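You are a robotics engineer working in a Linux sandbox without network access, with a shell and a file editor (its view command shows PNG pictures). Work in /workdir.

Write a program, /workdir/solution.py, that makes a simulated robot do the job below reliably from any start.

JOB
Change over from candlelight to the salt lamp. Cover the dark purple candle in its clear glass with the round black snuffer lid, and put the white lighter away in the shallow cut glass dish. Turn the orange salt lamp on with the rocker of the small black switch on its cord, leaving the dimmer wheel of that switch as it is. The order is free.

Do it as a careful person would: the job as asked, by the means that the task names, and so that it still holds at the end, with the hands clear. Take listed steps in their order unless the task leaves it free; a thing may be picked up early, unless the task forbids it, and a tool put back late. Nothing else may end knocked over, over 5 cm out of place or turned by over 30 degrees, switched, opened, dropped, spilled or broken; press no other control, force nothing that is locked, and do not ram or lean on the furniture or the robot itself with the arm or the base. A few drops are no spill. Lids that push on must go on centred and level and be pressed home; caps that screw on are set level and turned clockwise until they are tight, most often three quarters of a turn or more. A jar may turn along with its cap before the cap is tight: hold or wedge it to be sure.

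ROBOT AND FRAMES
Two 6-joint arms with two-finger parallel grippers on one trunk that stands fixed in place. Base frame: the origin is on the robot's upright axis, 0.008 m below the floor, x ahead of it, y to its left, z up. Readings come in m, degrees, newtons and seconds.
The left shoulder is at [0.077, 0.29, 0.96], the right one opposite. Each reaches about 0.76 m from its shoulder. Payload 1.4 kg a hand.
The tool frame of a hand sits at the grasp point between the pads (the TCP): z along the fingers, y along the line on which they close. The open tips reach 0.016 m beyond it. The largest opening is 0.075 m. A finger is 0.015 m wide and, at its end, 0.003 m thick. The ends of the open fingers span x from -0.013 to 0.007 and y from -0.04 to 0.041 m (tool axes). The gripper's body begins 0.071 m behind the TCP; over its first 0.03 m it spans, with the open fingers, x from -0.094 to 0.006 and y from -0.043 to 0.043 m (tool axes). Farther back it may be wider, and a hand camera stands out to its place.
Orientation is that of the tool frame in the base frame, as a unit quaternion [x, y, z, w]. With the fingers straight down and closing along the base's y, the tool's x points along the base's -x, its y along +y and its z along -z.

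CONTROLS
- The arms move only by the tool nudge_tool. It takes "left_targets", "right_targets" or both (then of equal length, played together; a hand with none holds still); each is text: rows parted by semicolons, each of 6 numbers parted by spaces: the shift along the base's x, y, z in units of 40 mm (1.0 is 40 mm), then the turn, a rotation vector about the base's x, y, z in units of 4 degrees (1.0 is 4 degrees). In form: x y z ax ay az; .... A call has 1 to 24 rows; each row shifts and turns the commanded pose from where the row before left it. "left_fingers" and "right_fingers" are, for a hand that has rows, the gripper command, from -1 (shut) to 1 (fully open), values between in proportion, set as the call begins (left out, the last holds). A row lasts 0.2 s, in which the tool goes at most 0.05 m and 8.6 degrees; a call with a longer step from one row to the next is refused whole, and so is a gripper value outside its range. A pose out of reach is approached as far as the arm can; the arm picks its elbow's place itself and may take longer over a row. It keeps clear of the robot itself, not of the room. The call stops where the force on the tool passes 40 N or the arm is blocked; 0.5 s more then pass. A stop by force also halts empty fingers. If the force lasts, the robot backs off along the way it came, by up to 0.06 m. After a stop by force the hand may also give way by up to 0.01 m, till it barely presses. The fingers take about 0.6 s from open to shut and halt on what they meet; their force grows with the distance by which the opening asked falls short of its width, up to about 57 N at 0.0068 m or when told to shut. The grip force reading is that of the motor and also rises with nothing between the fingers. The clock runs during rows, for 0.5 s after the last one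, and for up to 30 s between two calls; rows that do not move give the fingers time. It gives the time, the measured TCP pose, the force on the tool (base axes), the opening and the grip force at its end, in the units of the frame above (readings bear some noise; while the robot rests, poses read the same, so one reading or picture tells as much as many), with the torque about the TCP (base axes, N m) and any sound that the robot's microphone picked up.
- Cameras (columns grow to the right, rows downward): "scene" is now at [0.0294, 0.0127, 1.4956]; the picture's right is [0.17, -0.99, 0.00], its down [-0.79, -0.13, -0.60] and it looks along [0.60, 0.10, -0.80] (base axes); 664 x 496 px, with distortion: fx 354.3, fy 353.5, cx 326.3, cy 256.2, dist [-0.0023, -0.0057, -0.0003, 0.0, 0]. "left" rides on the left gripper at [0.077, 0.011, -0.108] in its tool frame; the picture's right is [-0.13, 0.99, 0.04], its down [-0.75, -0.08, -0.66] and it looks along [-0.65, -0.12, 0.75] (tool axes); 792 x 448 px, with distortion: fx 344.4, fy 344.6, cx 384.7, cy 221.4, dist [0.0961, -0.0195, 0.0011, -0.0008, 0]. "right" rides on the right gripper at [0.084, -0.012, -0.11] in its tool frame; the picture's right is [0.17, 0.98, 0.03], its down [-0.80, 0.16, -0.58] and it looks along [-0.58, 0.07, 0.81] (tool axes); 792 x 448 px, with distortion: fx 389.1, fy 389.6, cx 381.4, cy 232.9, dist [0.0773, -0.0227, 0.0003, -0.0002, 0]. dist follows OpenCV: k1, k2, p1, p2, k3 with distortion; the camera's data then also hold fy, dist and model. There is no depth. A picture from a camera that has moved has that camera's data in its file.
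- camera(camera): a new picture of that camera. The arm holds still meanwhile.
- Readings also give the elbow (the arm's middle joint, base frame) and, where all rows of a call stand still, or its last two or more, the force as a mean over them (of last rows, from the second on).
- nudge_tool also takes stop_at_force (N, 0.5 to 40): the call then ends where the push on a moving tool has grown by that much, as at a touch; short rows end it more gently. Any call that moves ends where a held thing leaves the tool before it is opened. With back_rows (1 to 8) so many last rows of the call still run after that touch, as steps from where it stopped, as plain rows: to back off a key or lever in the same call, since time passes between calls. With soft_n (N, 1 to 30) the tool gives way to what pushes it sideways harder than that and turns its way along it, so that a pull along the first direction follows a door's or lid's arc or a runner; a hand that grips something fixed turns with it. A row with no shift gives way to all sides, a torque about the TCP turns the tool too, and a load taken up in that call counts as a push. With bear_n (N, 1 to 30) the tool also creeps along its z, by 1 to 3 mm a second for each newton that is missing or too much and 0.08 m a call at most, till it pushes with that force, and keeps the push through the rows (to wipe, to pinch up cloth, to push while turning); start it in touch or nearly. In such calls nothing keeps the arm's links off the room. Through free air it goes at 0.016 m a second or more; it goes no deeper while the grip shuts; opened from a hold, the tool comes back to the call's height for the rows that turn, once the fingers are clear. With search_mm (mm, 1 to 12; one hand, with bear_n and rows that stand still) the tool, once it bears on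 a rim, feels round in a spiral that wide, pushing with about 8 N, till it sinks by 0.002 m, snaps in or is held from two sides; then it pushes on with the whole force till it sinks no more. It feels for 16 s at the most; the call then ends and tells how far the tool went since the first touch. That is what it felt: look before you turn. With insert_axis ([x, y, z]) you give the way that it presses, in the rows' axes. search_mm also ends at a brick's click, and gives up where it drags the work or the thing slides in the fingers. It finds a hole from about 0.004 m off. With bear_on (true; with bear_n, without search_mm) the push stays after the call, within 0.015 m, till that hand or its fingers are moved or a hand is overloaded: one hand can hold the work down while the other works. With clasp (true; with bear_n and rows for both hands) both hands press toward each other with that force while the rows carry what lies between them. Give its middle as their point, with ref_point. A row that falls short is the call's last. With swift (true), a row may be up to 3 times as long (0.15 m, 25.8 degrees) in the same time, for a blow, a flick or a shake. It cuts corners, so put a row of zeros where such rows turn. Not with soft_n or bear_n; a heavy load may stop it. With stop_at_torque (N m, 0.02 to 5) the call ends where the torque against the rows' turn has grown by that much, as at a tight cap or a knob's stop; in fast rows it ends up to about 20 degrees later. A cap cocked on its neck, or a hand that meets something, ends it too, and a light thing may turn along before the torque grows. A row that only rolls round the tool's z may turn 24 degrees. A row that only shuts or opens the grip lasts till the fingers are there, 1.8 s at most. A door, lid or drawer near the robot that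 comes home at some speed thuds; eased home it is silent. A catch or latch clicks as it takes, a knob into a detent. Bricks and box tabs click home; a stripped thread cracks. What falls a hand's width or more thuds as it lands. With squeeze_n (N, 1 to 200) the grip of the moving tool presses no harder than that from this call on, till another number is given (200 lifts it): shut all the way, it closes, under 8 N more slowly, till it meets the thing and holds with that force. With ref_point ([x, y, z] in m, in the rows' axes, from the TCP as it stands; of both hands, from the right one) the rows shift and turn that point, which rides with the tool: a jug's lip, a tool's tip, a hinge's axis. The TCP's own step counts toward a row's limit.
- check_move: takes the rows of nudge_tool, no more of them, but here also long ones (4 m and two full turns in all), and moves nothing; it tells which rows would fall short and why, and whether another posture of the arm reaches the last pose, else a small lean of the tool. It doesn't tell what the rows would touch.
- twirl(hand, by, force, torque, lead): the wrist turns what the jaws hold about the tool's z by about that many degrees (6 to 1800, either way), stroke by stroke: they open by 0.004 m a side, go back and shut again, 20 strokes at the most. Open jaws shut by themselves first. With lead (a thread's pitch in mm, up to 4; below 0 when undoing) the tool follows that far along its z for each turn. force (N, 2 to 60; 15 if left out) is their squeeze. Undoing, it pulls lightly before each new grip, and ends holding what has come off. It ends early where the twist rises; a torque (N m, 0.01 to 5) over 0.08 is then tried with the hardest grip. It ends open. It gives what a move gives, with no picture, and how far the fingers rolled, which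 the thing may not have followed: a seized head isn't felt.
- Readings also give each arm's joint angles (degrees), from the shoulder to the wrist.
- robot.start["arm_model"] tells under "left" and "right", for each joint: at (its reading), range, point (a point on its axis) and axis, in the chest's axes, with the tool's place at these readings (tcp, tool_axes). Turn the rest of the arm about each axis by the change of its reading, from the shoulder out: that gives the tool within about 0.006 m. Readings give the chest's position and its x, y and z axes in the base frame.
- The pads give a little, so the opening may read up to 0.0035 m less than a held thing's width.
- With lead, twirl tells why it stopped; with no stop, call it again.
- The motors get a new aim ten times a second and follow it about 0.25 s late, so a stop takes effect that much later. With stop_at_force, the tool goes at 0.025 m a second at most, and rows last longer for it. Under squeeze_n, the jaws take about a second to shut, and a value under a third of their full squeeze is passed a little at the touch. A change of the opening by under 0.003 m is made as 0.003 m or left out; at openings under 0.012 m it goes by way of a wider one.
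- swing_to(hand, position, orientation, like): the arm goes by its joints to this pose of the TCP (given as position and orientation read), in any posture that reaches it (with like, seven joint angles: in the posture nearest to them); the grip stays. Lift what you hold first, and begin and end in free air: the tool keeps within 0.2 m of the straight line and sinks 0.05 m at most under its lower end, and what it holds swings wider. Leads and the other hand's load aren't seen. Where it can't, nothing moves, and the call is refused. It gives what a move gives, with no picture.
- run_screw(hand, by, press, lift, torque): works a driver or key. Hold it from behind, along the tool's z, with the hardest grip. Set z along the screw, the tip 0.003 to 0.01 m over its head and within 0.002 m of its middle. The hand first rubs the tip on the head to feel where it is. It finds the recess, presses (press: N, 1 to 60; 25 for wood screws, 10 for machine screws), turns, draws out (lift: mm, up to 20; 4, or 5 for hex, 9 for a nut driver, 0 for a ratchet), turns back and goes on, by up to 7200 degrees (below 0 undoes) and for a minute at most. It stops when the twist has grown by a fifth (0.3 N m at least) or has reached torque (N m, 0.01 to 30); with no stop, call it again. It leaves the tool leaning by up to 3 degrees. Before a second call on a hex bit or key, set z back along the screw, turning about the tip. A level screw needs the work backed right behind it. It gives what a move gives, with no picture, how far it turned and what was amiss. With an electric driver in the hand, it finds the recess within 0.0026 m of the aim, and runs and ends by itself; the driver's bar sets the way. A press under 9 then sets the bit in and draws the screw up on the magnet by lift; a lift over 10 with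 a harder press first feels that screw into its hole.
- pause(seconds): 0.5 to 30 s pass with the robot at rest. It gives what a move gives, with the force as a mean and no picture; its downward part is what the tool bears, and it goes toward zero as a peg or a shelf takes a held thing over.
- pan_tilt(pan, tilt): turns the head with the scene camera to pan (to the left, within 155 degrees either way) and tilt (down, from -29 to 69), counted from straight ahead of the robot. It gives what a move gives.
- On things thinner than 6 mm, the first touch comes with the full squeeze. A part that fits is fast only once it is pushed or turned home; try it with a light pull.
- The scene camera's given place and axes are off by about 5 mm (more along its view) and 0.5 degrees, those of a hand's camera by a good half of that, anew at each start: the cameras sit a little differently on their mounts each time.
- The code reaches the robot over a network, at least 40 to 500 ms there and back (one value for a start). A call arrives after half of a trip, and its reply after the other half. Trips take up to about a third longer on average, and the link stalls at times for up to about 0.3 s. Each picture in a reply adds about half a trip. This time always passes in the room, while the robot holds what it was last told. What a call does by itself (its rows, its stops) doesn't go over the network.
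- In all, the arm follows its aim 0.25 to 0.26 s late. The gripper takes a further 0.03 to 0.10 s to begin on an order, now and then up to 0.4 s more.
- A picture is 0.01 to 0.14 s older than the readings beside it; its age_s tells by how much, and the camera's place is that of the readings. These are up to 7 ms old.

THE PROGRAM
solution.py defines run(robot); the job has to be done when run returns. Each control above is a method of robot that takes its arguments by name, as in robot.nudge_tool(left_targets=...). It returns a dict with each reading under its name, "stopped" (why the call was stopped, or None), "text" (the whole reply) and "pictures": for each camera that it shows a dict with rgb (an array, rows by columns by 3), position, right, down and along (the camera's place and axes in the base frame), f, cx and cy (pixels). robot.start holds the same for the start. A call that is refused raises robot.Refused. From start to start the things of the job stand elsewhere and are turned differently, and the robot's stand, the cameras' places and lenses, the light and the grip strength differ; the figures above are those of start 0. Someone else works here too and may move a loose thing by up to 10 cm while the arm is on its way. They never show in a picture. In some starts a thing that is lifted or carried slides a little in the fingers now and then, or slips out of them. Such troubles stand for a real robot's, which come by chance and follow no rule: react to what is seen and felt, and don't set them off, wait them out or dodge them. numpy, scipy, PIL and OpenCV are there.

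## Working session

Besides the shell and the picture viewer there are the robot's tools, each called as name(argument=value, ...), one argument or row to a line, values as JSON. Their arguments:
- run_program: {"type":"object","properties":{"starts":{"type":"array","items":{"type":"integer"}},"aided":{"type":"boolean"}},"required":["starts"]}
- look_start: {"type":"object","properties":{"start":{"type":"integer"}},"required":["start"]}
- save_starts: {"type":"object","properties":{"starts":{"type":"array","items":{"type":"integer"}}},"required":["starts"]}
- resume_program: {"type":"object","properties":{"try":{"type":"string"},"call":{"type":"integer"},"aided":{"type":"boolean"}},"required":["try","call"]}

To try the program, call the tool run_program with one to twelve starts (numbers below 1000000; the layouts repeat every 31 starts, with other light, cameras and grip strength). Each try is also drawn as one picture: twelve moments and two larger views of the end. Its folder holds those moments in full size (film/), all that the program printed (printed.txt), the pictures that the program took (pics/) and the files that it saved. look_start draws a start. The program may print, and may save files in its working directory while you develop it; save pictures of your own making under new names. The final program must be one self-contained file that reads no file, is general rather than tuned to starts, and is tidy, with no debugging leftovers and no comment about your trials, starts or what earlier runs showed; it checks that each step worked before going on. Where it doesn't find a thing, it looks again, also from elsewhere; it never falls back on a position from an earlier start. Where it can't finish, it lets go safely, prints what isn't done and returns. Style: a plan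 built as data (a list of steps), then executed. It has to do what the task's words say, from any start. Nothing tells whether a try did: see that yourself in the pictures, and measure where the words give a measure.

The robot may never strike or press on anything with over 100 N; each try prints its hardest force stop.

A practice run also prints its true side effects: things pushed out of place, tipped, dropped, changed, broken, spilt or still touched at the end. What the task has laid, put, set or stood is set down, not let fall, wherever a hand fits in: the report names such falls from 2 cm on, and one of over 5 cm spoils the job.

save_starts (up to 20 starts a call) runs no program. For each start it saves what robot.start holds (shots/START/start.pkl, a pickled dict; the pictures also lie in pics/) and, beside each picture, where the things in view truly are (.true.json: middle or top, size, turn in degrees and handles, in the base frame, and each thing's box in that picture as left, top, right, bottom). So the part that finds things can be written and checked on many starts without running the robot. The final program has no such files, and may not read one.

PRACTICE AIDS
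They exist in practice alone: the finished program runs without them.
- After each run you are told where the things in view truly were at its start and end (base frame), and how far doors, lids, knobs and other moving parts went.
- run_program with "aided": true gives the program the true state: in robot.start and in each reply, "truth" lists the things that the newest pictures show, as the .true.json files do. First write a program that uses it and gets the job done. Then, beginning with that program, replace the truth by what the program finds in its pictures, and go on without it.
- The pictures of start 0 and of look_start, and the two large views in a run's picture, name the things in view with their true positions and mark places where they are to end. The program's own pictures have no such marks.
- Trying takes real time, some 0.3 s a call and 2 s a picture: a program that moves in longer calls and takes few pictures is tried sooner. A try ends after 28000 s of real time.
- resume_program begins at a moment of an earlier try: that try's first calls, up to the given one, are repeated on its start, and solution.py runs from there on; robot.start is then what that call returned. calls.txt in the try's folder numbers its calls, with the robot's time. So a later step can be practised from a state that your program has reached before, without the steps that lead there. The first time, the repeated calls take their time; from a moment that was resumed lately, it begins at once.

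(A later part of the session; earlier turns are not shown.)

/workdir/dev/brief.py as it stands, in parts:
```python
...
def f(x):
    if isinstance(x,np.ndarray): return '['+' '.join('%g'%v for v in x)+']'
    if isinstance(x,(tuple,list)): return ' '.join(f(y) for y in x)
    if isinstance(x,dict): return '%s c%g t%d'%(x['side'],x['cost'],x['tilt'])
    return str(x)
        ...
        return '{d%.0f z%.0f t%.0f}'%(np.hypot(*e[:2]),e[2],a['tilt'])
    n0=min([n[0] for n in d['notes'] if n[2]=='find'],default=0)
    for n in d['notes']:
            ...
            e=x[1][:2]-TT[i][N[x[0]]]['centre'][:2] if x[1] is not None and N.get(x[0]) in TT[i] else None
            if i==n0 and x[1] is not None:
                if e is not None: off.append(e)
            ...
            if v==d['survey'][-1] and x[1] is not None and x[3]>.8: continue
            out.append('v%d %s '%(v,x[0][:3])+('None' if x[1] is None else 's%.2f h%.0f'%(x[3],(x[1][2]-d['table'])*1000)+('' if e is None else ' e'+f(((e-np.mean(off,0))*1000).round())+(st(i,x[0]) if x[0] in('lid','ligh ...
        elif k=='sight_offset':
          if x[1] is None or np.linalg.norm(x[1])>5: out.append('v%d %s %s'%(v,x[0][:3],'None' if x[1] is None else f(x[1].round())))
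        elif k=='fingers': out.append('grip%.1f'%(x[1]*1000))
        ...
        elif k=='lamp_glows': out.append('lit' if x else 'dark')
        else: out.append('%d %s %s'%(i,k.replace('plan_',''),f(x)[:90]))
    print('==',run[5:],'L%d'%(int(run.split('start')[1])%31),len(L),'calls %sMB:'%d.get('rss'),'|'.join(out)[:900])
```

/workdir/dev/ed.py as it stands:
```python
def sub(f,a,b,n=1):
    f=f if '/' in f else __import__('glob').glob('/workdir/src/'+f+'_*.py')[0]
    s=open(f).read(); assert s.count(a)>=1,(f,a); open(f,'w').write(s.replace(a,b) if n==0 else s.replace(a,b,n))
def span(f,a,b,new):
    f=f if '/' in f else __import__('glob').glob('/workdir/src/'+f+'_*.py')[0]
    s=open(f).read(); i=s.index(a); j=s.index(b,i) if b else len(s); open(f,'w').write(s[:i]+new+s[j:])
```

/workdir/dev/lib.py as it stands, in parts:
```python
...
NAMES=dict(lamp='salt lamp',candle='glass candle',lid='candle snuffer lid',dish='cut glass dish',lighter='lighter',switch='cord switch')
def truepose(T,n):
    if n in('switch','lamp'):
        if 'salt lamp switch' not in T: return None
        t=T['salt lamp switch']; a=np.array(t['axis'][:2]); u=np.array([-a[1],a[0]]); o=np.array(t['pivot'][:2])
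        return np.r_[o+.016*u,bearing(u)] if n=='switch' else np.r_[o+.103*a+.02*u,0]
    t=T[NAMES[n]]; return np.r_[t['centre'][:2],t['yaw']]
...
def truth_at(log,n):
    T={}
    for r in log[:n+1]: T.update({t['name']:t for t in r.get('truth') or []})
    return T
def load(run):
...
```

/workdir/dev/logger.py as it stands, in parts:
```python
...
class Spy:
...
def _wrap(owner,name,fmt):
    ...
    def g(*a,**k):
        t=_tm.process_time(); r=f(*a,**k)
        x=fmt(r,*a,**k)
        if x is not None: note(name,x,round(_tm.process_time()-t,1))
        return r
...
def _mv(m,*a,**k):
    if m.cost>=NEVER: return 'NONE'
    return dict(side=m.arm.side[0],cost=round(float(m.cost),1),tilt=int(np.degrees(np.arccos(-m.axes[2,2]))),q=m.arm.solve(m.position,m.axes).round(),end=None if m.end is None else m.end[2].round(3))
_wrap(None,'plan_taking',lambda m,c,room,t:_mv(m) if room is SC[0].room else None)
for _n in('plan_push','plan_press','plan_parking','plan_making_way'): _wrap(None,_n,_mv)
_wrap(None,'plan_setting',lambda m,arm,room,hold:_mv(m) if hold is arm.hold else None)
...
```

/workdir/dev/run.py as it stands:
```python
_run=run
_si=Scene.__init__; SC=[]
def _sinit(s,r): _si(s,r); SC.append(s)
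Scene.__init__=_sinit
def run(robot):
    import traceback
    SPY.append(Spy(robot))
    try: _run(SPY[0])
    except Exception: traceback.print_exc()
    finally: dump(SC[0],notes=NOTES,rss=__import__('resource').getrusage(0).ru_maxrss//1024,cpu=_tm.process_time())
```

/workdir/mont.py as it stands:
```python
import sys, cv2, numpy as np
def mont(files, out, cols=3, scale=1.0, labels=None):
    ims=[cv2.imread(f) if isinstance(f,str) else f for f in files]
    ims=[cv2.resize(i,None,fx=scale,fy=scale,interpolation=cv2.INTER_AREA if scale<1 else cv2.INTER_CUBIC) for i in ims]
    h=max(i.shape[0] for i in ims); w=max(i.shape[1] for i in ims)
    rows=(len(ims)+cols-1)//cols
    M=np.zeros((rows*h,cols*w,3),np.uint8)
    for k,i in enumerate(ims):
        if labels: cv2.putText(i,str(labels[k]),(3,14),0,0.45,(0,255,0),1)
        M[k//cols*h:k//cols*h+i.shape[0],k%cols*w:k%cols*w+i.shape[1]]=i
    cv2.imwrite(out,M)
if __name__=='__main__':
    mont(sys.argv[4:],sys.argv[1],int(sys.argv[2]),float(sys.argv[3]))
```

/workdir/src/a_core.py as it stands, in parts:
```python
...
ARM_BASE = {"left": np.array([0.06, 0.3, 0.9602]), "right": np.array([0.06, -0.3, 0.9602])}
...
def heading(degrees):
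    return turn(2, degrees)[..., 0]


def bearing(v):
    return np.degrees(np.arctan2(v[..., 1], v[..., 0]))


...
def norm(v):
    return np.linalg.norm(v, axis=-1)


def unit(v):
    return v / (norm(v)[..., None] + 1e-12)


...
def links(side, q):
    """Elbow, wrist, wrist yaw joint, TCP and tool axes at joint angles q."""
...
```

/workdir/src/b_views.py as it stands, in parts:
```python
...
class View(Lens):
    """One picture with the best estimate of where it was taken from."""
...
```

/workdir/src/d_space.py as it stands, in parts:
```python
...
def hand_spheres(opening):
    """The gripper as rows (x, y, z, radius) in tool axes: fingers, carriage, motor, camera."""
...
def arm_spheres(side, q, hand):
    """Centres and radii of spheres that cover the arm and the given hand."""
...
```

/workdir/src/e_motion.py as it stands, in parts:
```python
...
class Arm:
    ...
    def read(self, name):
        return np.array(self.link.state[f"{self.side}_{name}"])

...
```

run_program(
  starts=[166,181,168,176,177],
  aided=true,
)

```text
start 166: the program ran to its end; ended at 122 s after 54 calls; force stops 0; side effects: none; picture: runs/035_start166/film.png
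truly, at the start (base frame, m): candle snuffer lid middle [0.411, 0.214, 0.77], turned 113.0 degrees; glass candle middle [0.476, 0.136, 0.795], turned -61.0 degrees; lighter middle [0.604, 0.135, 0.763], turned 39.0 degrees; cut glass dish middle [0.548, 0.246, 0.768], turned -140.0 degrees; salt lamp switch middle [0.657, -0.059, 0.772], turned to -12.0 degrees (shut -12.0, open 12.0); lipstick cap middle [0.357, 0.341, 0.807], turned -129.0 degrees; lipstick cap middle [0.418, 0.3, 0.807], turned -139.0 degrees; lipstick middle [0.357, 0.341, 0.79], turned -129.0 degrees; lipstick middle [0.418, 0.3, 0.79], turned -139.0 degrees; lipstick cap middle [0.446, 0.335, 0.807], turned -94.0 degrees; lipstick middle [0.446, 0.335, 0.79], turned -94.0 degrees; palette lid middle [0.523, 0.39, 0.768], turned to -0.0 degrees (shut 0.0, open 135.0); eyeshadow palette middle [0.523, 0.39, 0.761], turned -73.0 degrees; eyeshadow pot lid middle [0.597, 0.339, 0.777], turned -139.0 degrees; eyeshadow pot middle [0.597, 0.339, 0.768], turned -139.0 degrees; dimmer dial middle [0.637, -0.036, 0.776], turned to 120.0 degrees (shut -120.0, open 120.0)
truly, at the end (base frame, m): candle snuffer lid middle [0.411, 0.214, 0.77], turned 113.0 degrees; glass candle middle [0.513, 0.093, 0.795], turned -58.0 degrees; lighter middle [0.604, 0.135, 0.763], turned 39.0 degrees; cut glass dish middle [0.548, 0.246, 0.768], turned -140.0 degrees; salt lamp switch middle [0.657, -0.059, 0.772], turned to -12.0 degrees (shut -12.0, open 12.0); lipstick cap middle [0.357, 0.341, 0.807], turned -129.0 degrees; lipstick middle [0.357, 0.341, 0.79], turned -129.0 degrees; lipstick cap middle [0.418, 0.3, 0.807], turned -139.0 degrees; lipstick cap middle [0.446, 0.335, 0.807], turned -94.0 degrees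; lipstick middle [0.418, 0.3, 0.79], turned -139.0 degrees
truly, parts that move: salt lamp switch turns from -12 (shut) to 12 (open) degrees: -12 at the start, -12 to -12 on the way, -12 at the end; palette lid turns from 0 (shut) to 135 (open) degrees: -0 at the start, -0 to -0 on the way, -0 at the end; dimmer dial turns from -120 (shut) to 120 (open) degrees: 120 at the start, 120 to 120 on the way, 120 at the end; lighter button slides from 0 (shut) to 4 (open) mm: -0 at the start, -0 to -0 on the way, -0 at the end
Setback: the right arm was stopped: stopped in row 2 (right hand): the arm was blocked; the commanded pose is now the measured one
Not done: put the lighter in the dish
Not done: put the candle back in its place
Not done: turn the lamp on
Not done: cover the candle

start 181: the program ran to its end; ended at 1066 s after 516 calls; force stops 0; side effects: none; picture: runs/035_start181/film.png
truly, at the start (base frame, m): candle snuffer lid middle [0.518, -0.004, 0.766], turned 90.0 degrees; glass candle middle [0.626, -0.125, 0.791], turned -72.0 degrees; lighter middle [0.733, -0.041, 0.759], turned -61.0 degrees; cut glass dish middle [0.63, 0.044, 0.764], turned -138.0 degrees; lipstick cap middle [0.44, 0.066, 0.802], turned -87.0 degrees; lipstick cap middle [0.448, 0.124, 0.802], turned -112.0 degrees; lipstick middle [0.44, 0.066, 0.786], turned -87.0 degrees; lipstick middle [0.448, 0.124, 0.786], turned -112.0 degrees; lipstick cap middle [0.596, 0.144, 0.802], turned -81.0 degrees; lipstick middle [0.596, 0.144, 0.786], turned -81.0 degrees; palette lid middle [0.584, 0.242, 0.764], turned to -0.0 degrees (shut 0.0, open 135.0); eyeshadow palette middle [0.584, 0.242, 0.757], turned -93.0 degrees; dimmer dial middle [0.728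, -0.229, 0.771], turned to 120.0 degrees (shut -120.0, open 120.0); cord switch middle [0.738, -0.24, 0.76], turned 134.0 degrees
truly, at the end (base frame, m): candle snuffer lid middle [0.682, -0.114, 0.842], turned 78.0 degrees; glass candle middle [0.68, -0.115, 0.791], turned -75.0 degrees; lighter middle [0.75, -0.047, 0.759], turned -71.0 degrees; cut glass dish middle [0.63, 0.044, 0.764], turned -138.0 degrees; salt lamp switch middle [0.749, -0.25, 0.767], turned to 12.0 degrees (shut -12.0, open 12.0); lipstick cap middle [0.448, 0.124, 0.802], turned -112.0 degrees
truly, parts that move: palette lid turns from 0 (shut) to 135 (open) degrees: -0 at the start, -0 to -0 on the way, -0 at the end; dimmer dial turns from -120 (shut) to 120 (open) degrees: 120 at the start, 120 to 120 on the way, 120 at the end; salt lamp switch turns from -12 (shut) to 12 (open) degrees: -12 at the start, -12 to 12 on the way, 12 at the end; lighter button slides from 0 (shut) to 4 (open) mm: -0 at the start, -0 to -0 on the way, -0 at the end
Setback: the lighter is out of reach
Setback: the lighter is out of reach
Setback: the lighter is out of reach
Setback: the lighter is out of reach
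Setback: the lighter is out of reach
Setback: the lighter is out of reach
Setback: the lighter is out of reach
Setback: the lighter is out of reach
Not done: put the lighter in the dish

start 168: the program ran to its end; ended at 461 s after 249 calls; force stops 0; side effects: none; picture: runs/035_start168/film.png
truly, at the start (base frame, m): candle snuffer lid middle [0.479, 0.056, 0.777], turned 169.0 degrees; glass candle middle [0.675, -0.035, 0.802], turned -119.0 degrees; lighter middle [0.604, 0.025, 0.769], turned 52.0 degrees; cut glass dish middle [0.572, 0.122, 0.775], turned -121.0 degrees; lipstick cap middle [0.372, 0.16, 0.813], turned -155.0 degrees; lipstick middle [0.372, 0.16, 0.797], turned -155.0 degrees; lipstick cap middle [0.457, 0.195, 0.813], turned 178.0 degrees; lipstick middle [0.457, 0.195, 0.797], turned 178.0 degrees; lipstick cap middle [0.507, 0.208, 0.813], turned -135.0 degrees; lipstick middle [0.507, 0.208, 0.797], turned -135.0 degrees; palette lid middle [0.559, 0.297, 0.775], turned to -0.0 degrees (shut 0.0, open 135.0); eyeshadow palette middle [0.559, 0.298, 0.768], turned -53.0 degrees; eyeshadow pot lid middle [0.628, 0.197, 0.784], turned -124.0 degrees; eyeshadow pot middle [0.628, 0.197, 0.774], turned -124.0 degrees; lighter button middle [0.632, 0.051, 0.769], slid to -0.0 (shut 0.0, open 0.004); swatch card middle [0.597, 0.356, 0.764], turned -123.0 degrees
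truly, at the end (base frame, m): candle snuffer lid middle [0.673, -0.034, 0.853], turned 151.0 degrees; glass candle middle [0.675, -0.035, 0.802], turned -119.0 degrees; lighter middle [0.586, 0.127, 0.788], turned 10.0 degrees; cut glass dish middle [0.572, 0.122, 0.775], turned -121.0 degrees; lipstick cap middle [0.372, 0.16, 0.813], turned -155.0 degrees; lipstick middle [0.372, 0.16, 0.797], turned -155.0 degrees; lipstick cap middle [0.457, 0.195, 0.813], turned 178.0 degrees; lipstick middle [0.457, 0.195, 0.797], turned 178.0 degrees; lipstick cap middle [0.507, 0.208, 0.813], turned -135.0 degrees
truly, parts that move: palette lid turns from 0 (shut) to 135 (open) degrees: -0 at the start, -0 to -0 on the way, -0 at the end; lighter button slides from 0 (shut) to 4 (open) mm: -0 at the start, -0 to -0 on the way, -0 at the end; salt lamp switch turns from -12 (shut) to 12 (open) degrees: -12 at the start, -12 to 12 on the way, 12 at the end; dimmer dial turns from -120 (shut) to 120 (open) degrees: 120 at the start, 120 to 120 on the way, 120 at the end

start 176: the program ran to its end; ended at 371 s after 196 calls; force stops 0; side effects: none; picture: runs/035_start176/film.png
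truly, at the start (base frame, m): candle snuffer lid middle [0.5, -0.074, 0.778], turned 42.0 degrees; glass candle middle [0.582, -0.133, 0.804], turned 32.0 degrees; lighter middle [0.645, -0.082, 0.771], turned 82.0 degrees; cut glass dish middle [0.607, 0.049, 0.776], turned -125.0 degrees; salt lamp switch middle [0.717, -0.274, 0.78], turned to -12.0 degrees (shut -12.0, open 12.0); lipstick cap middle [0.404, 0.111, 0.815], turned 179.0 degrees; lipstick middle [0.404, 0.111, 0.798], turned 179.0 degrees; lipstick cap middle [0.449, 0.09, 0.815], turned 163.0 degrees; lipstick middle [0.449, 0.09, 0.798], turned 163.0 degrees; lipstick cap middle [0.491, 0.146, 0.815], turned -136.0 degrees; lipstick middle [0.491, 0.146, 0.798], turned -136.0 degrees; lighter button middle [0.657, -0.046, 0.771], slid to -0.0 (shut 0.0, open 0.004); palette lid middle [0.56, 0.233, 0.777], turned to -0.0 degrees (shut 0.0, open 135.0); eyeshadow palette middle [0.56, 0.233, 0.77], turned -72.0 degrees; dimmer dial middle [0.696, -0.251, 0.784], turned to 120.0 degrees (shut -120.0, open 120.0); cord switch middle [0.706, -0.262, 0.772], turned 133.0 degrees
truly, at the end (base frame, m): candle snuffer lid middle [0.582, -0.135, 0.855], turned 26.0 degrees; glass candle middle [0.582, -0.133, 0.804], turned 32.0 degrees; lighter middle [0.595, 0.047, 0.789], turned -170.0 degrees; cut glass dish middle [0.607, 0.049, 0.776], turned -125.0 degrees; salt lamp switch middle [0.716, -0.272, 0.78], turned to 12.0 degrees (shut -12.0, open 12.0); lipstick cap middle [0.404, 0.111, 0.815], turned 179.0 degrees; lipstick middle [0.404, 0.111, 0.798], turned 179.0 degrees; lipstick cap middle [0.491, 0.146, 0.815], turned -136.0 degrees; lipstick middle [0.491, 0.146, 0.798], turned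 -136.0 degrees; lipstick cap middle [0.449, 0.09, 0.815], turned 163.0 degrees; palette lid middle [0.56, 0.233, 0.777], turned to -0.0 degrees (shut 0.0, open 135.0)
truly, parts that move: salt lamp switch turns from -12 (shut) to 12 (open) degrees: -12 at the start, -12 to 12 on the way, 12 at the end; lighter button slides from 0 (shut) to 4 (open) mm: -0 at the start, -0 to -0 on the way, -0 at the end; palette lid turns from 0 (shut) to 135 (open) degrees: -0 at the start, -0 to -0 on the way, -0 at the end; dimmer dial turns from -120 (shut) to 120 (open) degrees: 120 at the start, 120 to 120 on the way, 120 at the end
Setback: the right arm was stopped: stopped in row 5 (right hand): the held thing left the tool; the commanded pose is now the measured one

start 177: the program ran to its end; ended at 560 s after 319 calls; force stops 0; side effects: none; picture: runs/035_start177/film.png
truly, at the start (base frame, m): candle snuffer lid middle [0.51, 0.046, 0.775], turned 168.0 degrees; glass candle middle [0.65, -0.004, 0.8], turned -164.0 degrees; lighter middle [0.699, 0.03, 0.768], turned -43.0 degrees; cut glass dish middle [0.603, 0.114, 0.773], turned -42.0 degrees; salt lamp switch middle [0.744, -0.187, 0.776], turned to -12.0 degrees (shut -12.0, open 12.0); lipstick cap middle [0.435, 0.095, 0.811], turned -107.0 degrees; lipstick cap middle [0.437, 0.146, 0.811], turned -133.0 degrees; lipstick middle [0.435, 0.095, 0.795], turned -107.0 degrees; lipstick middle [0.437, 0.146, 0.795], turned -133.0 degrees; lipstick cap middle [0.49, 0.212, 0.811], turned -161.0 degrees; lipstick middle [0.49, 0.212, 0.795], turned -161.0 degrees; palette lid middle [0.578, 0.294, 0.773], turned to -0.0 degrees (shut 0.0, open 135.0); eyeshadow palette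 middle [0.578, 0.294, 0.767], turned -53.0 degrees; eyeshadow pot lid middle [0.638, 0.207, 0.782], turned -134.0 degrees; eyeshadow pot middle [0.638, 0.207, 0.773], turned -134.0 degrees
truly, at the end (base frame, m): candle snuffer lid middle [0.651, -0.007, 0.851], turned 156.0 degrees; glass candle middle [0.652, -0.006, 0.8], turned -165.0 degrees; lighter middle [0.588, 0.114, 0.786], turned 4.0 degrees; cut glass dish middle [0.603, 0.114, 0.773], turned -42.0 degrees; salt lamp switch middle [0.743, -0.188, 0.776], turned to 12.0 degrees (shut -12.0, open 12.0); lipstick cap middle [0.49, 0.212, 0.811], turned -161.0 degrees; lipstick cap middle [0.437, 0.146, 0.811], turned -133.0 degrees
truly, parts that move: salt lamp switch turns from -12 (shut) to 12 (open) degrees: -12 at the start, -12 to 12 on the way, 12 at the end; palette lid turns from 0 (shut) to 135 (open) degrees: -0 at the start, -0 to -0 on the way, -0 at the end; lighter button slides from 0 (shut) to 4 (open) mm: -0 at the start, -0 to -0 on the way, -0 at the end; dimmer dial turns from -120 (shut) to 120 (open) degrees: 120 at the start, 120 to 120 on the way, 120 at the end
```

```bash
cd /workdir && python3 - <<'E'
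exec(open('/workdir/dev/ed.py').read())
f='/workdir/dev/brief.py'
sub(f,"n0=min([n[0] for n in d['notes'] if n[2]=='find'],default=0)","n0=min([n[0] for n in d['notes'] if n[2].startswith('plan_')],default=999); off=[np.zeros(2)]")
span(f,"            if i==n0 and","            out.append('v%d %s '","            if i<=n0 and x[1] is not None and x[3]>.75: continue\n")
sub(f,"if x[1] is None or np.linalg.norm(x[1])>5:","if i>n0 and (x[1] is None or np.linalg.norm(x[1])>5):")
sub(f,"f(x)[:90]","f(x).replace('arm was stopped: stopped in ','')[:50]")
sub(f,"'%s c%g t%d'","'%s c%.0f t%d'")
sub(f,".replace('plan_','')",".replace('plan_','').replace('making_way','way').replace('taking','take').replace('setting','set')")
sub('/workdir/dev/run.py',"for _n in('plan_push',","_wrap(None,'plan_push',lambda m,c,room,t:_mv(m) if room is SC[0].room else None)\nfor _n in(")
E
python3 dev/brief.py '035_*'; python3 - <<'E'
exec(open('/workdir/dev/lib.py').read())
L=pickle.load(open('runs/035_start166/log.pkl','rb'))['log']; prev=L[0]
for i,r in enumerate(L):
    if r.get('stopped'):
        s='left' if 'left_targets' in r['args'] else 'right'
        rows=np.array([[float(v) for v in x.split()] for x in r['args'][s+'_targets'].split(';')])
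        print(i,s[0],r['stopped'][11:17],np.delete(prev[s+'_joint angles'],2).round(),'->',np.delete(r[s+'_joint angles'],2).round(),(rows[0]*[40,40,40,4,4,4]).round(),len(rows),r[s+'_force'])
    if 'left_joint angles' in r: prev=r
E
```

```text
== 035_start166 L11 55 calls 518MB: 47 SETBACK the right row 16 (right hand): the arm was blocked|48 SETBACK the right row 3 (right hand): the arm was blocked;|49 SETBACK the right row 3 (right hand): the arm was blocked;|50 SETBACK the right row 2 (right hand): the arm was blocked;|51 SETBACK the right row 4 (right hand): the arm was blocked |52 SETBACK the right row 4 (right hand): the arm was blocked;|53 SETBACK the right row 2 (right hand): the arm was blocked;|54 SETBACK the right row 2 (right hand): the arm was blocked;
== 035_start168 L13 250 calls 618MB: 53 take r c2 t40|grip21.8|70 set r c0 t50|v30 lig s0.63 h18 e[-1 -1]{d16 z13 t10}|dark|91 press r c3 t50|v36 lig None|v39 lig s0.91 h22 e[-1 -4]{d16 z13 t10}|lit|120 take r c5 t48|grip15.5|132 set r c4 t48|v45 can None|v49 can s0.84 h0 e[-3 1]|v53 lid s0.88 h76 e[-0 0]{d2 z51 t0}|160 take l c1 t24|grip22.1|174 set l c0 t33|v58 lid None|v61 lid s0.67 h76 e[-2 -1]{d2 z51 t0}|v65 lig s0.87 h22 e[-2 -2]{d12 z13 t10}|203 take l c1 t24|grip21.8|216 set l c0 t34|v69 lid None|v72 lid s0.64 h76 e[-0 -2]{d2 z51 t0}|v76 lig s0.93 h18 e[-1 -2]{d15 z13 t10}|lit
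== 035_start176 L21 197 calls 619MB: 54 take r c16 t37|54 push r c10 t46|54 push r c5 t40|54 way r c12 t27|v28 lig s0.95 h-0 e[1 1]{d133 z-5 t0}|80 take l c5 t48|grip21.9|95 set l c0 t38|v36 lig s0.94 h18 e[2 -0]{d12 z13 t10}|dark|117 press r c2 t38|lit|139 take r c4 t24|grip16.1|151 SETBACK the right row 5 (right hand): the held thing left |v51 lid s0.91 h-0 e[-2 1]{d102 z-26 t0}|159 take r c4 t24|grip16.0|171 set r c4 t24|v59 lid s0.93 h76 e[1 0]{d2 z51 t0}|lit
== 035_start177 L22 320 calls 614MB: v21 lid None|v21 lid None|62 take NONE|62 push l c15 t40|62 push l c9 t49|62 way r c16 t45|v26 lig None|v30 lig s0.85 h-0 e[-2 -0]{d128 z-5 t0}|v34 lig s0.85 h-0 e[-2 1]{d128 z-5 t0}|92 take NONE|92 push l c16 t46|92 push l c9 t43|92 way r c16 t45|grip56.2|v40 can s0.96 h-0 e[-1 -1]|125 take l c8 t45|grip21.7|140 set l c2 t35|v48 lig s0.89 h22 e[-0 -1]{d0 z17 t0}|165 take l c2 t32|grip22.0|178 set l c0 t21|v56 lig s0.91 h18 e[-0 -2]{d15 z13 t10}|grip56.6|v63 can s0.97 h-0 e[-2 1]|dark|234 press r c3 t48|dark|254 press r c3 t48|lit|275 take r c5 t48|grip16.0|287 set r c3 t48|v78 can None|v82 can s0.90 h-0 e[-3 0]|v86 lid s0.84 h76 e[-1 0]{d1 z51 t0}|lit
== 035_start181 L26 517 calls 647MB: v21 lam s0.72 h-0|v21 can None|v21 lam s0.72 h0|v21 can None|62 take NONE|62 push r c24 t54|62 push r c17 t54|62 way NONE|v26 lig None|v30 lig s0.97 h0 e[1 -0]{d134 z-5 t0}|v34 lig s0.94 h0 e[-0 -0]{d135 z-5 t0}|94 take NONE|94 push r c24 t58|94 push r c18 t58|94 way NONE|v35 lig None|v39 lig s0.95 h0 e[-0 -1]{d135 z-5 t0}|v43 lig s0.93 h0 e[1 0]{d136 z-5 t0}|123 take NONE|123 push r c25 t58|123 push r c18 t58|123 way r c26 t50|grip56.6|v49 can s0.89 h0 e[1 -0]|152 take NONE|152 push r c19 t58|152 push r c18 t58|152 way r c25 t52|v55 lig s0.97 h0 e[0 0]{d137 z-5 t0}|174 take NONE|174 push r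 c18 t58|174 push r c18 t58|174 way r c25 t52|v61 lig s0.96 h0 e[0 -0]{d137 z-5 t0}|195 take NONE|195 push r c19 t58|195 push r c18 t58|195 way r c25 t52|v62 lig None|v66 lig s0.98 h0 e[1 -1]{d137 z-5 t0}|v70 lig s0.90 h0 e[-0 -0]{d141 z-5 t0}|225 take NONE|225 push r c18 t58|225 push r c18 t54|225 way
47 r row 16 [45. 62. 27. 64. 84. 90.] -> [-4. 14. 80. 73. 87. 30.] [ 20. -33.   8.  -2.  -2.   0.] 20 [-4.6, 0.6, -2.1]
48 r row 3  [-4. 14. 80. 73. 87. 30.] -> [-6. 12. 82. 74. 87. 26.] [-22. -30.   2.  -1.   1.  -0.] 7 [-2.7, 1.4, -1.9]
49 r row 3  [-6. 12. 82. 74. 87. 26.] -> [-7. 10. 84. 74. 87. 24.] [-20. -27.   2.  -1.   0.  -1.] 7 [-1.9, 0.3, -0.8]
50 r row 2  [-7. 10. 84. 74. 87. 24.] -> [-8.  9. 85. 74. 88. 23.] [-23. -29.   2.  -1.   1.  -1.] 6 [-0.4, -0.5, -0.1]
51 r row 4  [-8.  9. 85. 74. 88. 23.] -> [-14.   2.  91.  77.  89.  16.] [-23. -28.   2.  -1.   1.  -1.] 6 [-2.3, 0.3, 0.5]
52 r row 4  [-14.   2.  91.  77.  89.  16.] -> [-20.  -2.  95.  78.  90.  11.] [-21. -22.  -0.  -1.   1.  -1.] 5 [-2.3, -0.3, -0.9]
53 r row 2  [-20.  -2.  95.  78.  90.  11.] -> [-21.  -3.  95.  78.  90.  10.] [-30. -25.  -2.  -1.   1.  -2.] 3 [0.2, 1.3, -0.4]
54 r row 2  [-21.  -3.  95.  78.  90.  10.] -> [-22.  -4.  96.  78.  90.   9.] [-29. -23.  -2.  -1.   1.  -2.] 3 [-1.5, 0.7, -1.9]Traceback (most recent call last):
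  File "<stdin>", line 9, in <module>
  File "<string>", line 3, in sub
AssertionError: ('/workdir/dev/run.py', "for _n in('plan_push',")
```

```bash
cd /workdir && ls runs/035_start166/film; python3 - <<'E'
import cv2,glob,numpy as np
im=cv2.imread('runs/035_start166/film.png'); print(im.shape)
cv2.imwrite('tmp.png',cv2.resize(im,None,fx=1100/im.shape[1],fy=1100/im.shape[1],interpolation=cv2.INTER_AREA))
exec(open('/workdir/dev/ed.py').read())
sub('/workdir/dev/logger.py',"for _n in('plan_push',","_wrap(None,'plan_push',lambda m,c,room,t:_mv(m) if room is SC[0].room else None)\nfor _n in(")
E
```

```text
00_0s.png
01_13s.png
02_13s.png
03_22s.png
04_28s.png
05_43s.png
06_51s.png
07_66s.png
08_72s.png
09_104s.png
10_113s.png
11_122s.png
(1000, 1280, 3)
```

View /workdir/tmp.png

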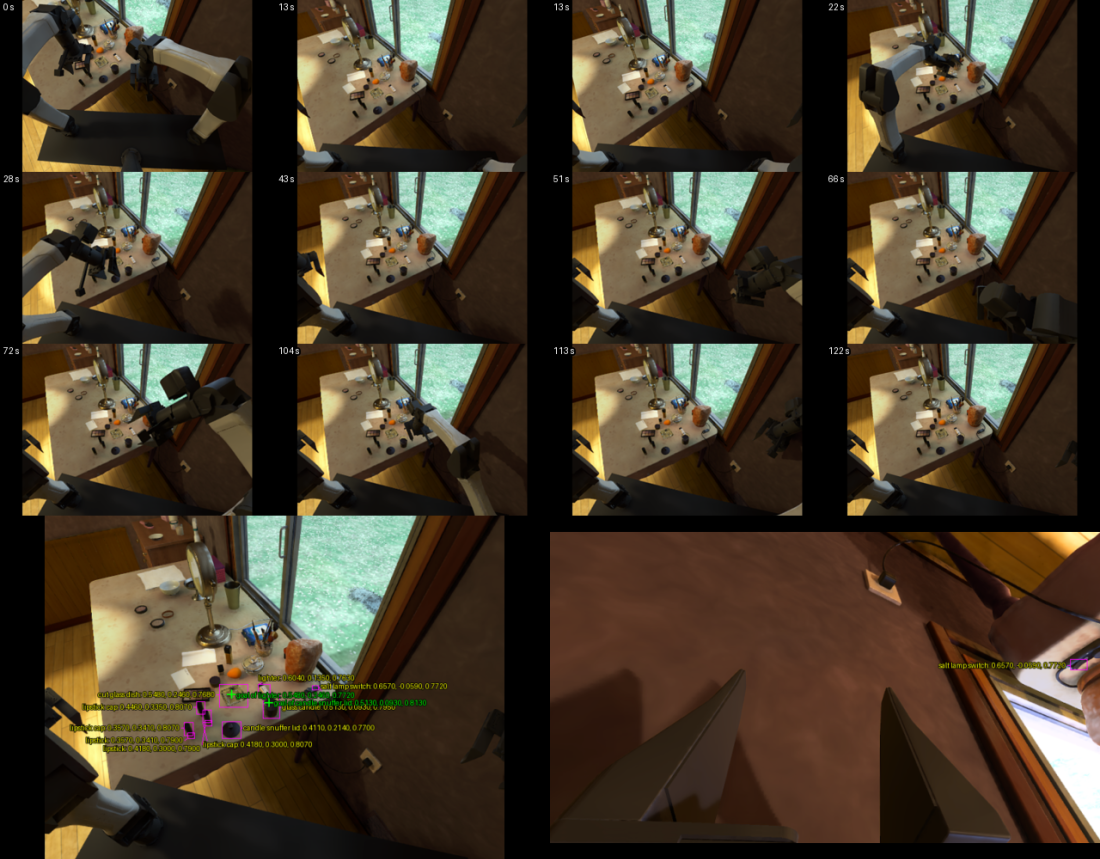

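```bash
cd /workdir && python3 - <<'E'
exec(open('/workdir/dev/lib.py').read())
sc=load('runs/035_start166'); T=truth_at(sc.log,999)
print([(n,t['centre']) for n,t in T.items() if t['centre'][1]<0])
print([(k,v.camera[0],v.position.round(2)) for k,v in enumerate(sc.V) if v.camera!='left'])
ks=[1]+[k for k,v in enumerate(sc.V) if v.camera=='right'][:7]
ims=[cv2.resize(sc.V[k].rgb[...,::-1],(330,200)) for k in ks]
cv2.imwrite('tmp.png',np.vstack([np.hstack(ims[:4]),np.hstack(ims[4:8])]))
print(sc.log[51]['stopped']); print(sc.log[48]['text'][-500:])
E
```

```text
[('salt lamp switch', [0.657, -0.059, 0.772]), ('dimmer dial', [0.637, -0.036, 0.776]), ('cord switch', [0.647, -0.047, 0.764]), ('salt lamp lead', [0.706, -0.066, 0.763])]
[(0, 's', array([0.03, 0.  , 1.5 ])), (1, 's', array([0.03, 0.02, 1.5 ])), (9, 'r', array([0.44, 0.06, 1.13])), (10, 'r', array([ 0.46, -0.24,  1.1 ])), (11, 'r', array([ 0.33, -0.28,  1.18])), (12, 'r', array([ 0.23, -0.14,  1.11])), (13, 'r', array([ 0.06, -0.12,  1.09])), (14, 'r', array([0.2 , 0.12, 1.16])), (15, 'r', array([0.19, 0.03, 1.29])), (16, 'r', array([ 0.61, -0.17,  1.04])), (17, 'r', array([ 0.37, -0.03,  0.98])), (18, 'r', array([0.35, 0.18, 1.04]))]
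stopped in row 4 (right hand): the arm was blocked (forearm on something outside); the commanded pose is now the measured one
ning: 0.0749
right_gripper_force: 0.1
right_joint angles: [-5.9, 11.5, 0.0, 82.0, 73.9, 87.0, 26.2]
right_elbow: [0.132, -0.3069, 1.2191]
right joints allow a turn about the tool's z of: [90.0, -150.0]
the right forearm leant on something, up to 15 N
chest position: [-0.0001, 0.0, 0.9602]
chest axes: [[1.0, -0.0001, 0.0], [0.0001, 1.0, 0.0], [0.0, 0.0, 1.0]]
head pan, tilt: [12.2, 50.0]
stops so far: 2
stopped in row 3 (right hand): the arm was blocked; the commanded pose is now the measured one
```

View /workdir/tmp.png

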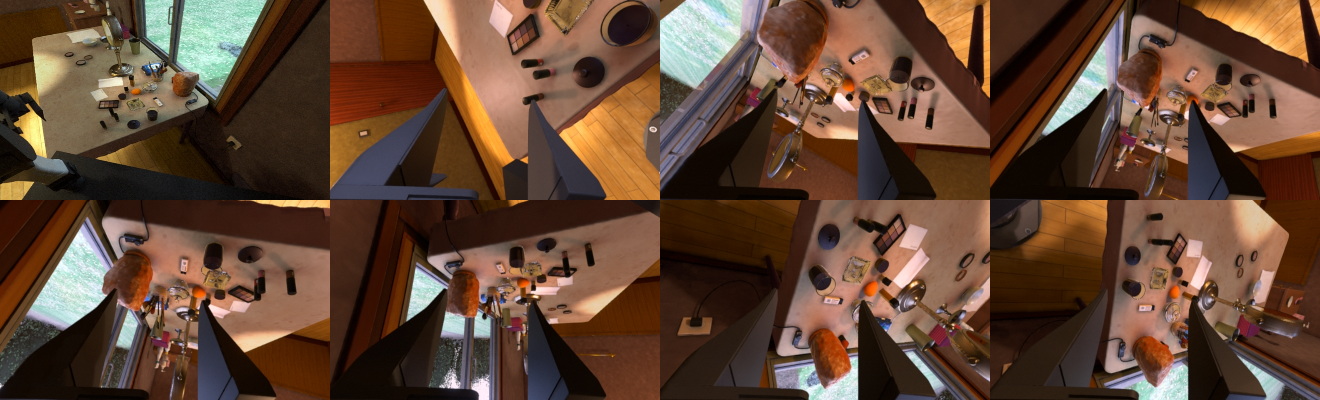

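```bash
cd /workdir; python3 - <<'E'
exec(open('/workdir/dev/lib.py').read())
import re,collections
K=collections.Counter()
for run in sorted(glob.glob('runs/0[0-3]*/log.pkl')):
    try: L=pickle.load(open(run,'rb'))['log']
    except Exception: continue
    ev=[(i,l) for i,r in enumerate(L) for l in r.get('text','').split('\n') if 'leant' in l]
    for r in L:
        for l in r.get('text','').split('\n'): K[re.sub(r'[-\d.]+','',l.split(':')[0])[:60]]+=1
    if ev: print(run[5:-8],[i for i,_ in ev],{l[4:] for _,l in ev[:3]})
print([k for k in K if not k.startswith(('left','right'))])
sc=load('runs/035_start166')
ims=[]
for k,(x,y) in((1,(470,355)),(14,(85,282))):
    ims.append(cv2.resize(sc.V[k].rgb[y-60:y+60,x-60:x+60,::-1],None,fx=3,fy=3))
cv2.imwrite('tmp.png',np.hstack(ims))
E
```

```text
033_start166 [23, 24] {'right forearm leant on something, up to 11 N', 'right forearm leant on something, up to 13 N'}
035_start166 [47, 48, 49, 50, 51, 52, 53, 54] {'right forearm leant on something, up to 15 N', 'right forearm leant on something, up to 35 N'}
['t', 'chest position', 'chest axes', 'head pan, tilt', 'taken', 'heard', 'stops so far', 'stopped in row  (left hand)', 'stopped in row  (right hand)', 'the right forearm leant on something, up to  N']
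```

View /workdir/tmp.png

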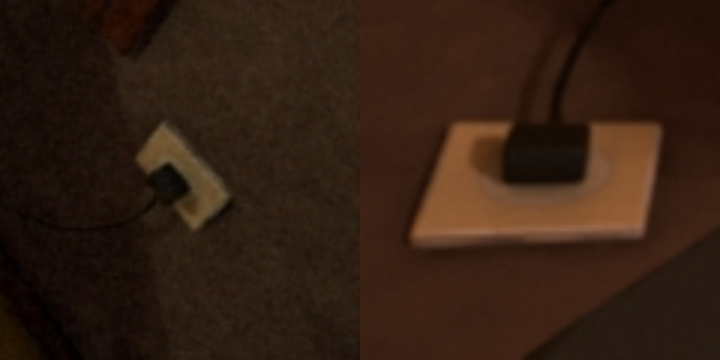

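```bash
cd /workdir && python3 - <<'E'
exec(open('/workdir/dev/lib.py').read())
sc=load('runs/035_start166')
def ray(v,x,y):
    K=np.array([[v.focal[0],0,v.middle[0]],[0,v.focal[1],v.middle[1]],[0,0,1]]); u=cv2.undistortPoints(np.array([[[x,y]]],float),K,np.array(v.dist,float))[0,0]
    return v.position,unit(v.axes@np.r_[u,1])
(a,d),(b,e)=ray(sc.V[1],410+183/3,295+178/3),ray(sc.V[14],25+183/3,222+60)
s=np.linalg.lstsq(np.c_[d,-e],b-a,rcond=None)[0]; print(a+s[0]*d,b+s[1]*e)
for run,ii in(('033_start166',(22,23,24)),('035_start166',(47,49,51,53,54))):
    L=pickle.load(open('runs/%s/log.pkl'%run,'rb'))['log']
    for i in ii:
        j=np.array(L[i]['right_joint angles']); q=np.array([j[0],j[1],j[3],j[4],90-j[5],j[6]]); print(i,*[x.round(3) for x in links('right',q)[:4]])
# all layouts: top view of the start picture
ims=[]
for k in range(31):
    st=pickle.load(open('shots/%d/start.pkl'%k,'rb')); v=View('scene',st['pictures']['scene'])
    import json
    T={t['name']:t for f in glob.glob('shots/%d/pics/*.true.json'%k) for t in (lambda x:x if isinstance(x,list) else x.get('things',[]))(json.load(open(f)))}
    print(k,st['head pan, tilt'][0],None if truepose(T,'switch') is None else truepose(T,'switch').round(2),end=' | ')
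E
```

```text
[ 0.4978 -0.342   0.5536] [ 0.5002 -0.3419  0.5548]
22 [ 0.041 -0.279  1.22 ] [ 0.209 -0.461  1.268] [ 0.244 -0.498  1.201] [ 0.205 -0.458  1.023]
23 [ 0.043 -0.284  1.221] [ 0.225 -0.45   1.272] [ 0.264 -0.485  1.206] [ 0.218 -0.454  1.028]
24 [ 0.044 -0.286  1.221] [ 0.234 -0.444  1.274] [ 0.273 -0.477  1.207] [ 0.222 -0.452  1.03 ]
47 [ 0.142 -0.306  1.217] [ 0.39  -0.325  1.262] [ 0.445 -0.33   1.2  ] [ 0.41  -0.295  1.021]
49 [ 0.124 -0.308  1.22 ] [ 0.371 -0.339  1.264] [ 0.425 -0.346  1.2  ] [ 0.385 -0.315  1.022]
51 [ 0.089 -0.307  1.224] [ 0.329 -0.369  1.272] [ 0.38  -0.382  1.206] [ 0.335 -0.354  1.028]
53 [ 0.067 -0.303  1.224] [ 0.298 -0.392  1.273] [ 0.346 -0.411  1.206] [ 0.298 -0.383  1.029]
54 [ 0.064 -0.301  1.224] [ 0.292 -0.396  1.273] [ 0.34  -0.415  1.206] [ 0.291 -0.387  1.028]
0 9.6 None | 1 -52.4 [ 0.46 -0.63 95.77] | 2 -2.5 [  0.74  -0.16 140.27] | 3 -13.4 [  0.72  -0.26 132.97] | 4 -16.3 [  0.72  -0.24 137.03] | 5 -2.2 [  0.74  -0.09 131.35] | 6 -5.5 [  0.75  -0.21 139.46] | 7 33.0 [   0.65    0.45 -177.71] | 8 8.8 [  0.76  -0.15 139.46] | 9 12.6 [  0.73  -0.2  133.78] | 10 -51.8 [ 0.31 -0.66 87.71] | 11 30.5 [  0.65  -0.05 131.35] | 12 -14.7 [  0.72  -0.19 138.65] | 13 1.1 None | 14 1.8 [  0.73  -0.12 135.  ] | 15 -18.7 [  0.65  -0.25 129.29] | 16 2.1 None | 17 2.5 None | 18 -19.4 [  0.73  -0.28 132.97] | 19 -36.2 [ 0.49 -0.59 96.91] | 20 -60.0 None | 21 -21.0 [  0.71  -0.26 132.97] | 22 -13.7 [  0.73  -0.18 135.41] | 23 16.8 [  0.71  -0.17 142.33] | 24 -17.7 None | 25 7.8 None | 26 9.8 [  0.74  -0.24 133.78] | 27 37.8 [   0.64    0.45 -174.23] | 28 8.1 [  0.73  -0.26 129.73] | 29 47.0 [   0.64    0.45 -174.23] | 30 7.3 [  0.77  -0.23 132.97] | 
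```

```bash
cd /workdir && python3 - <<'E'
exec(open('/workdir/dev/lib.py').read())
import json
D=[]
for k in range(31):
    st=pickle.load(open('shots/%d/start.pkl'%k,'rb'))
    T={t['name']:t for f in glob.glob('shots/%d/pics/*.true.json'%k) for t in (lambda x:x if isinstance(x,list) else x.get('things',[]))(json.load(open(f)))}
    P=np.array([T[n]['centre'] for n in NAMES.values() if n in T and n!='cord switch']); D.append((k,P))
for F in([0,-10,103,78,0,0],[0,-22,110,80,0,0],[0,-20,105,82,0,0],[0,-14,75,82,0,0],[0,-12,60,82,0,0]):
    F=np.array(F,float); c,r=arm_spheres('left',F,hand_spheres(.075)); out=[]
    for k,P in D:
        w=bearing(P.mean(0)); eye=np.r_[.03*heading(w)[:2],1.4956]; g=[]
        for s,o in(('left',1),('right',-1)):
            C,R=arm_spheres(s,np.r_[o*np.clip(50+1.3*o*w,30,128),F[1:]],hand_spheres(.075))
            g.append((norm(np.cross((C-eye)[:,None],unit(P-eye)))-R[:,None]).min())
        if min(g)<.04: out.append((k,int(min(g)*1000)))
    print(F[1:4],'radius %.3f'%(norm((c-ARM_BASE['left'])[:,:2])+r).max(),'low %.3f'%(c[:,2]-r).min(),out)
E
```

```text
[-10. 103.  78.] radius 0.315 low 0.983 [(20, 19)]
[-22. 110.  80.] radius 0.260 low 0.979 [(7, 0), (10, 21), (20, -16), (27, 6), (29, 5)]
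[-20. 105.  82.] radius 0.266 low 0.980 [(7, 4), (10, 26), (20, -14), (27, 11), (29, 10)]
[-14.  75.  82.] radius 0.285 low 0.982 [(7, 24), (20, 3), (27, 30), (29, 32)]
[-12.  60.  82.] radius 0.281 low 0.983 [(7, 32), (20, 11), (27, 37)]
```

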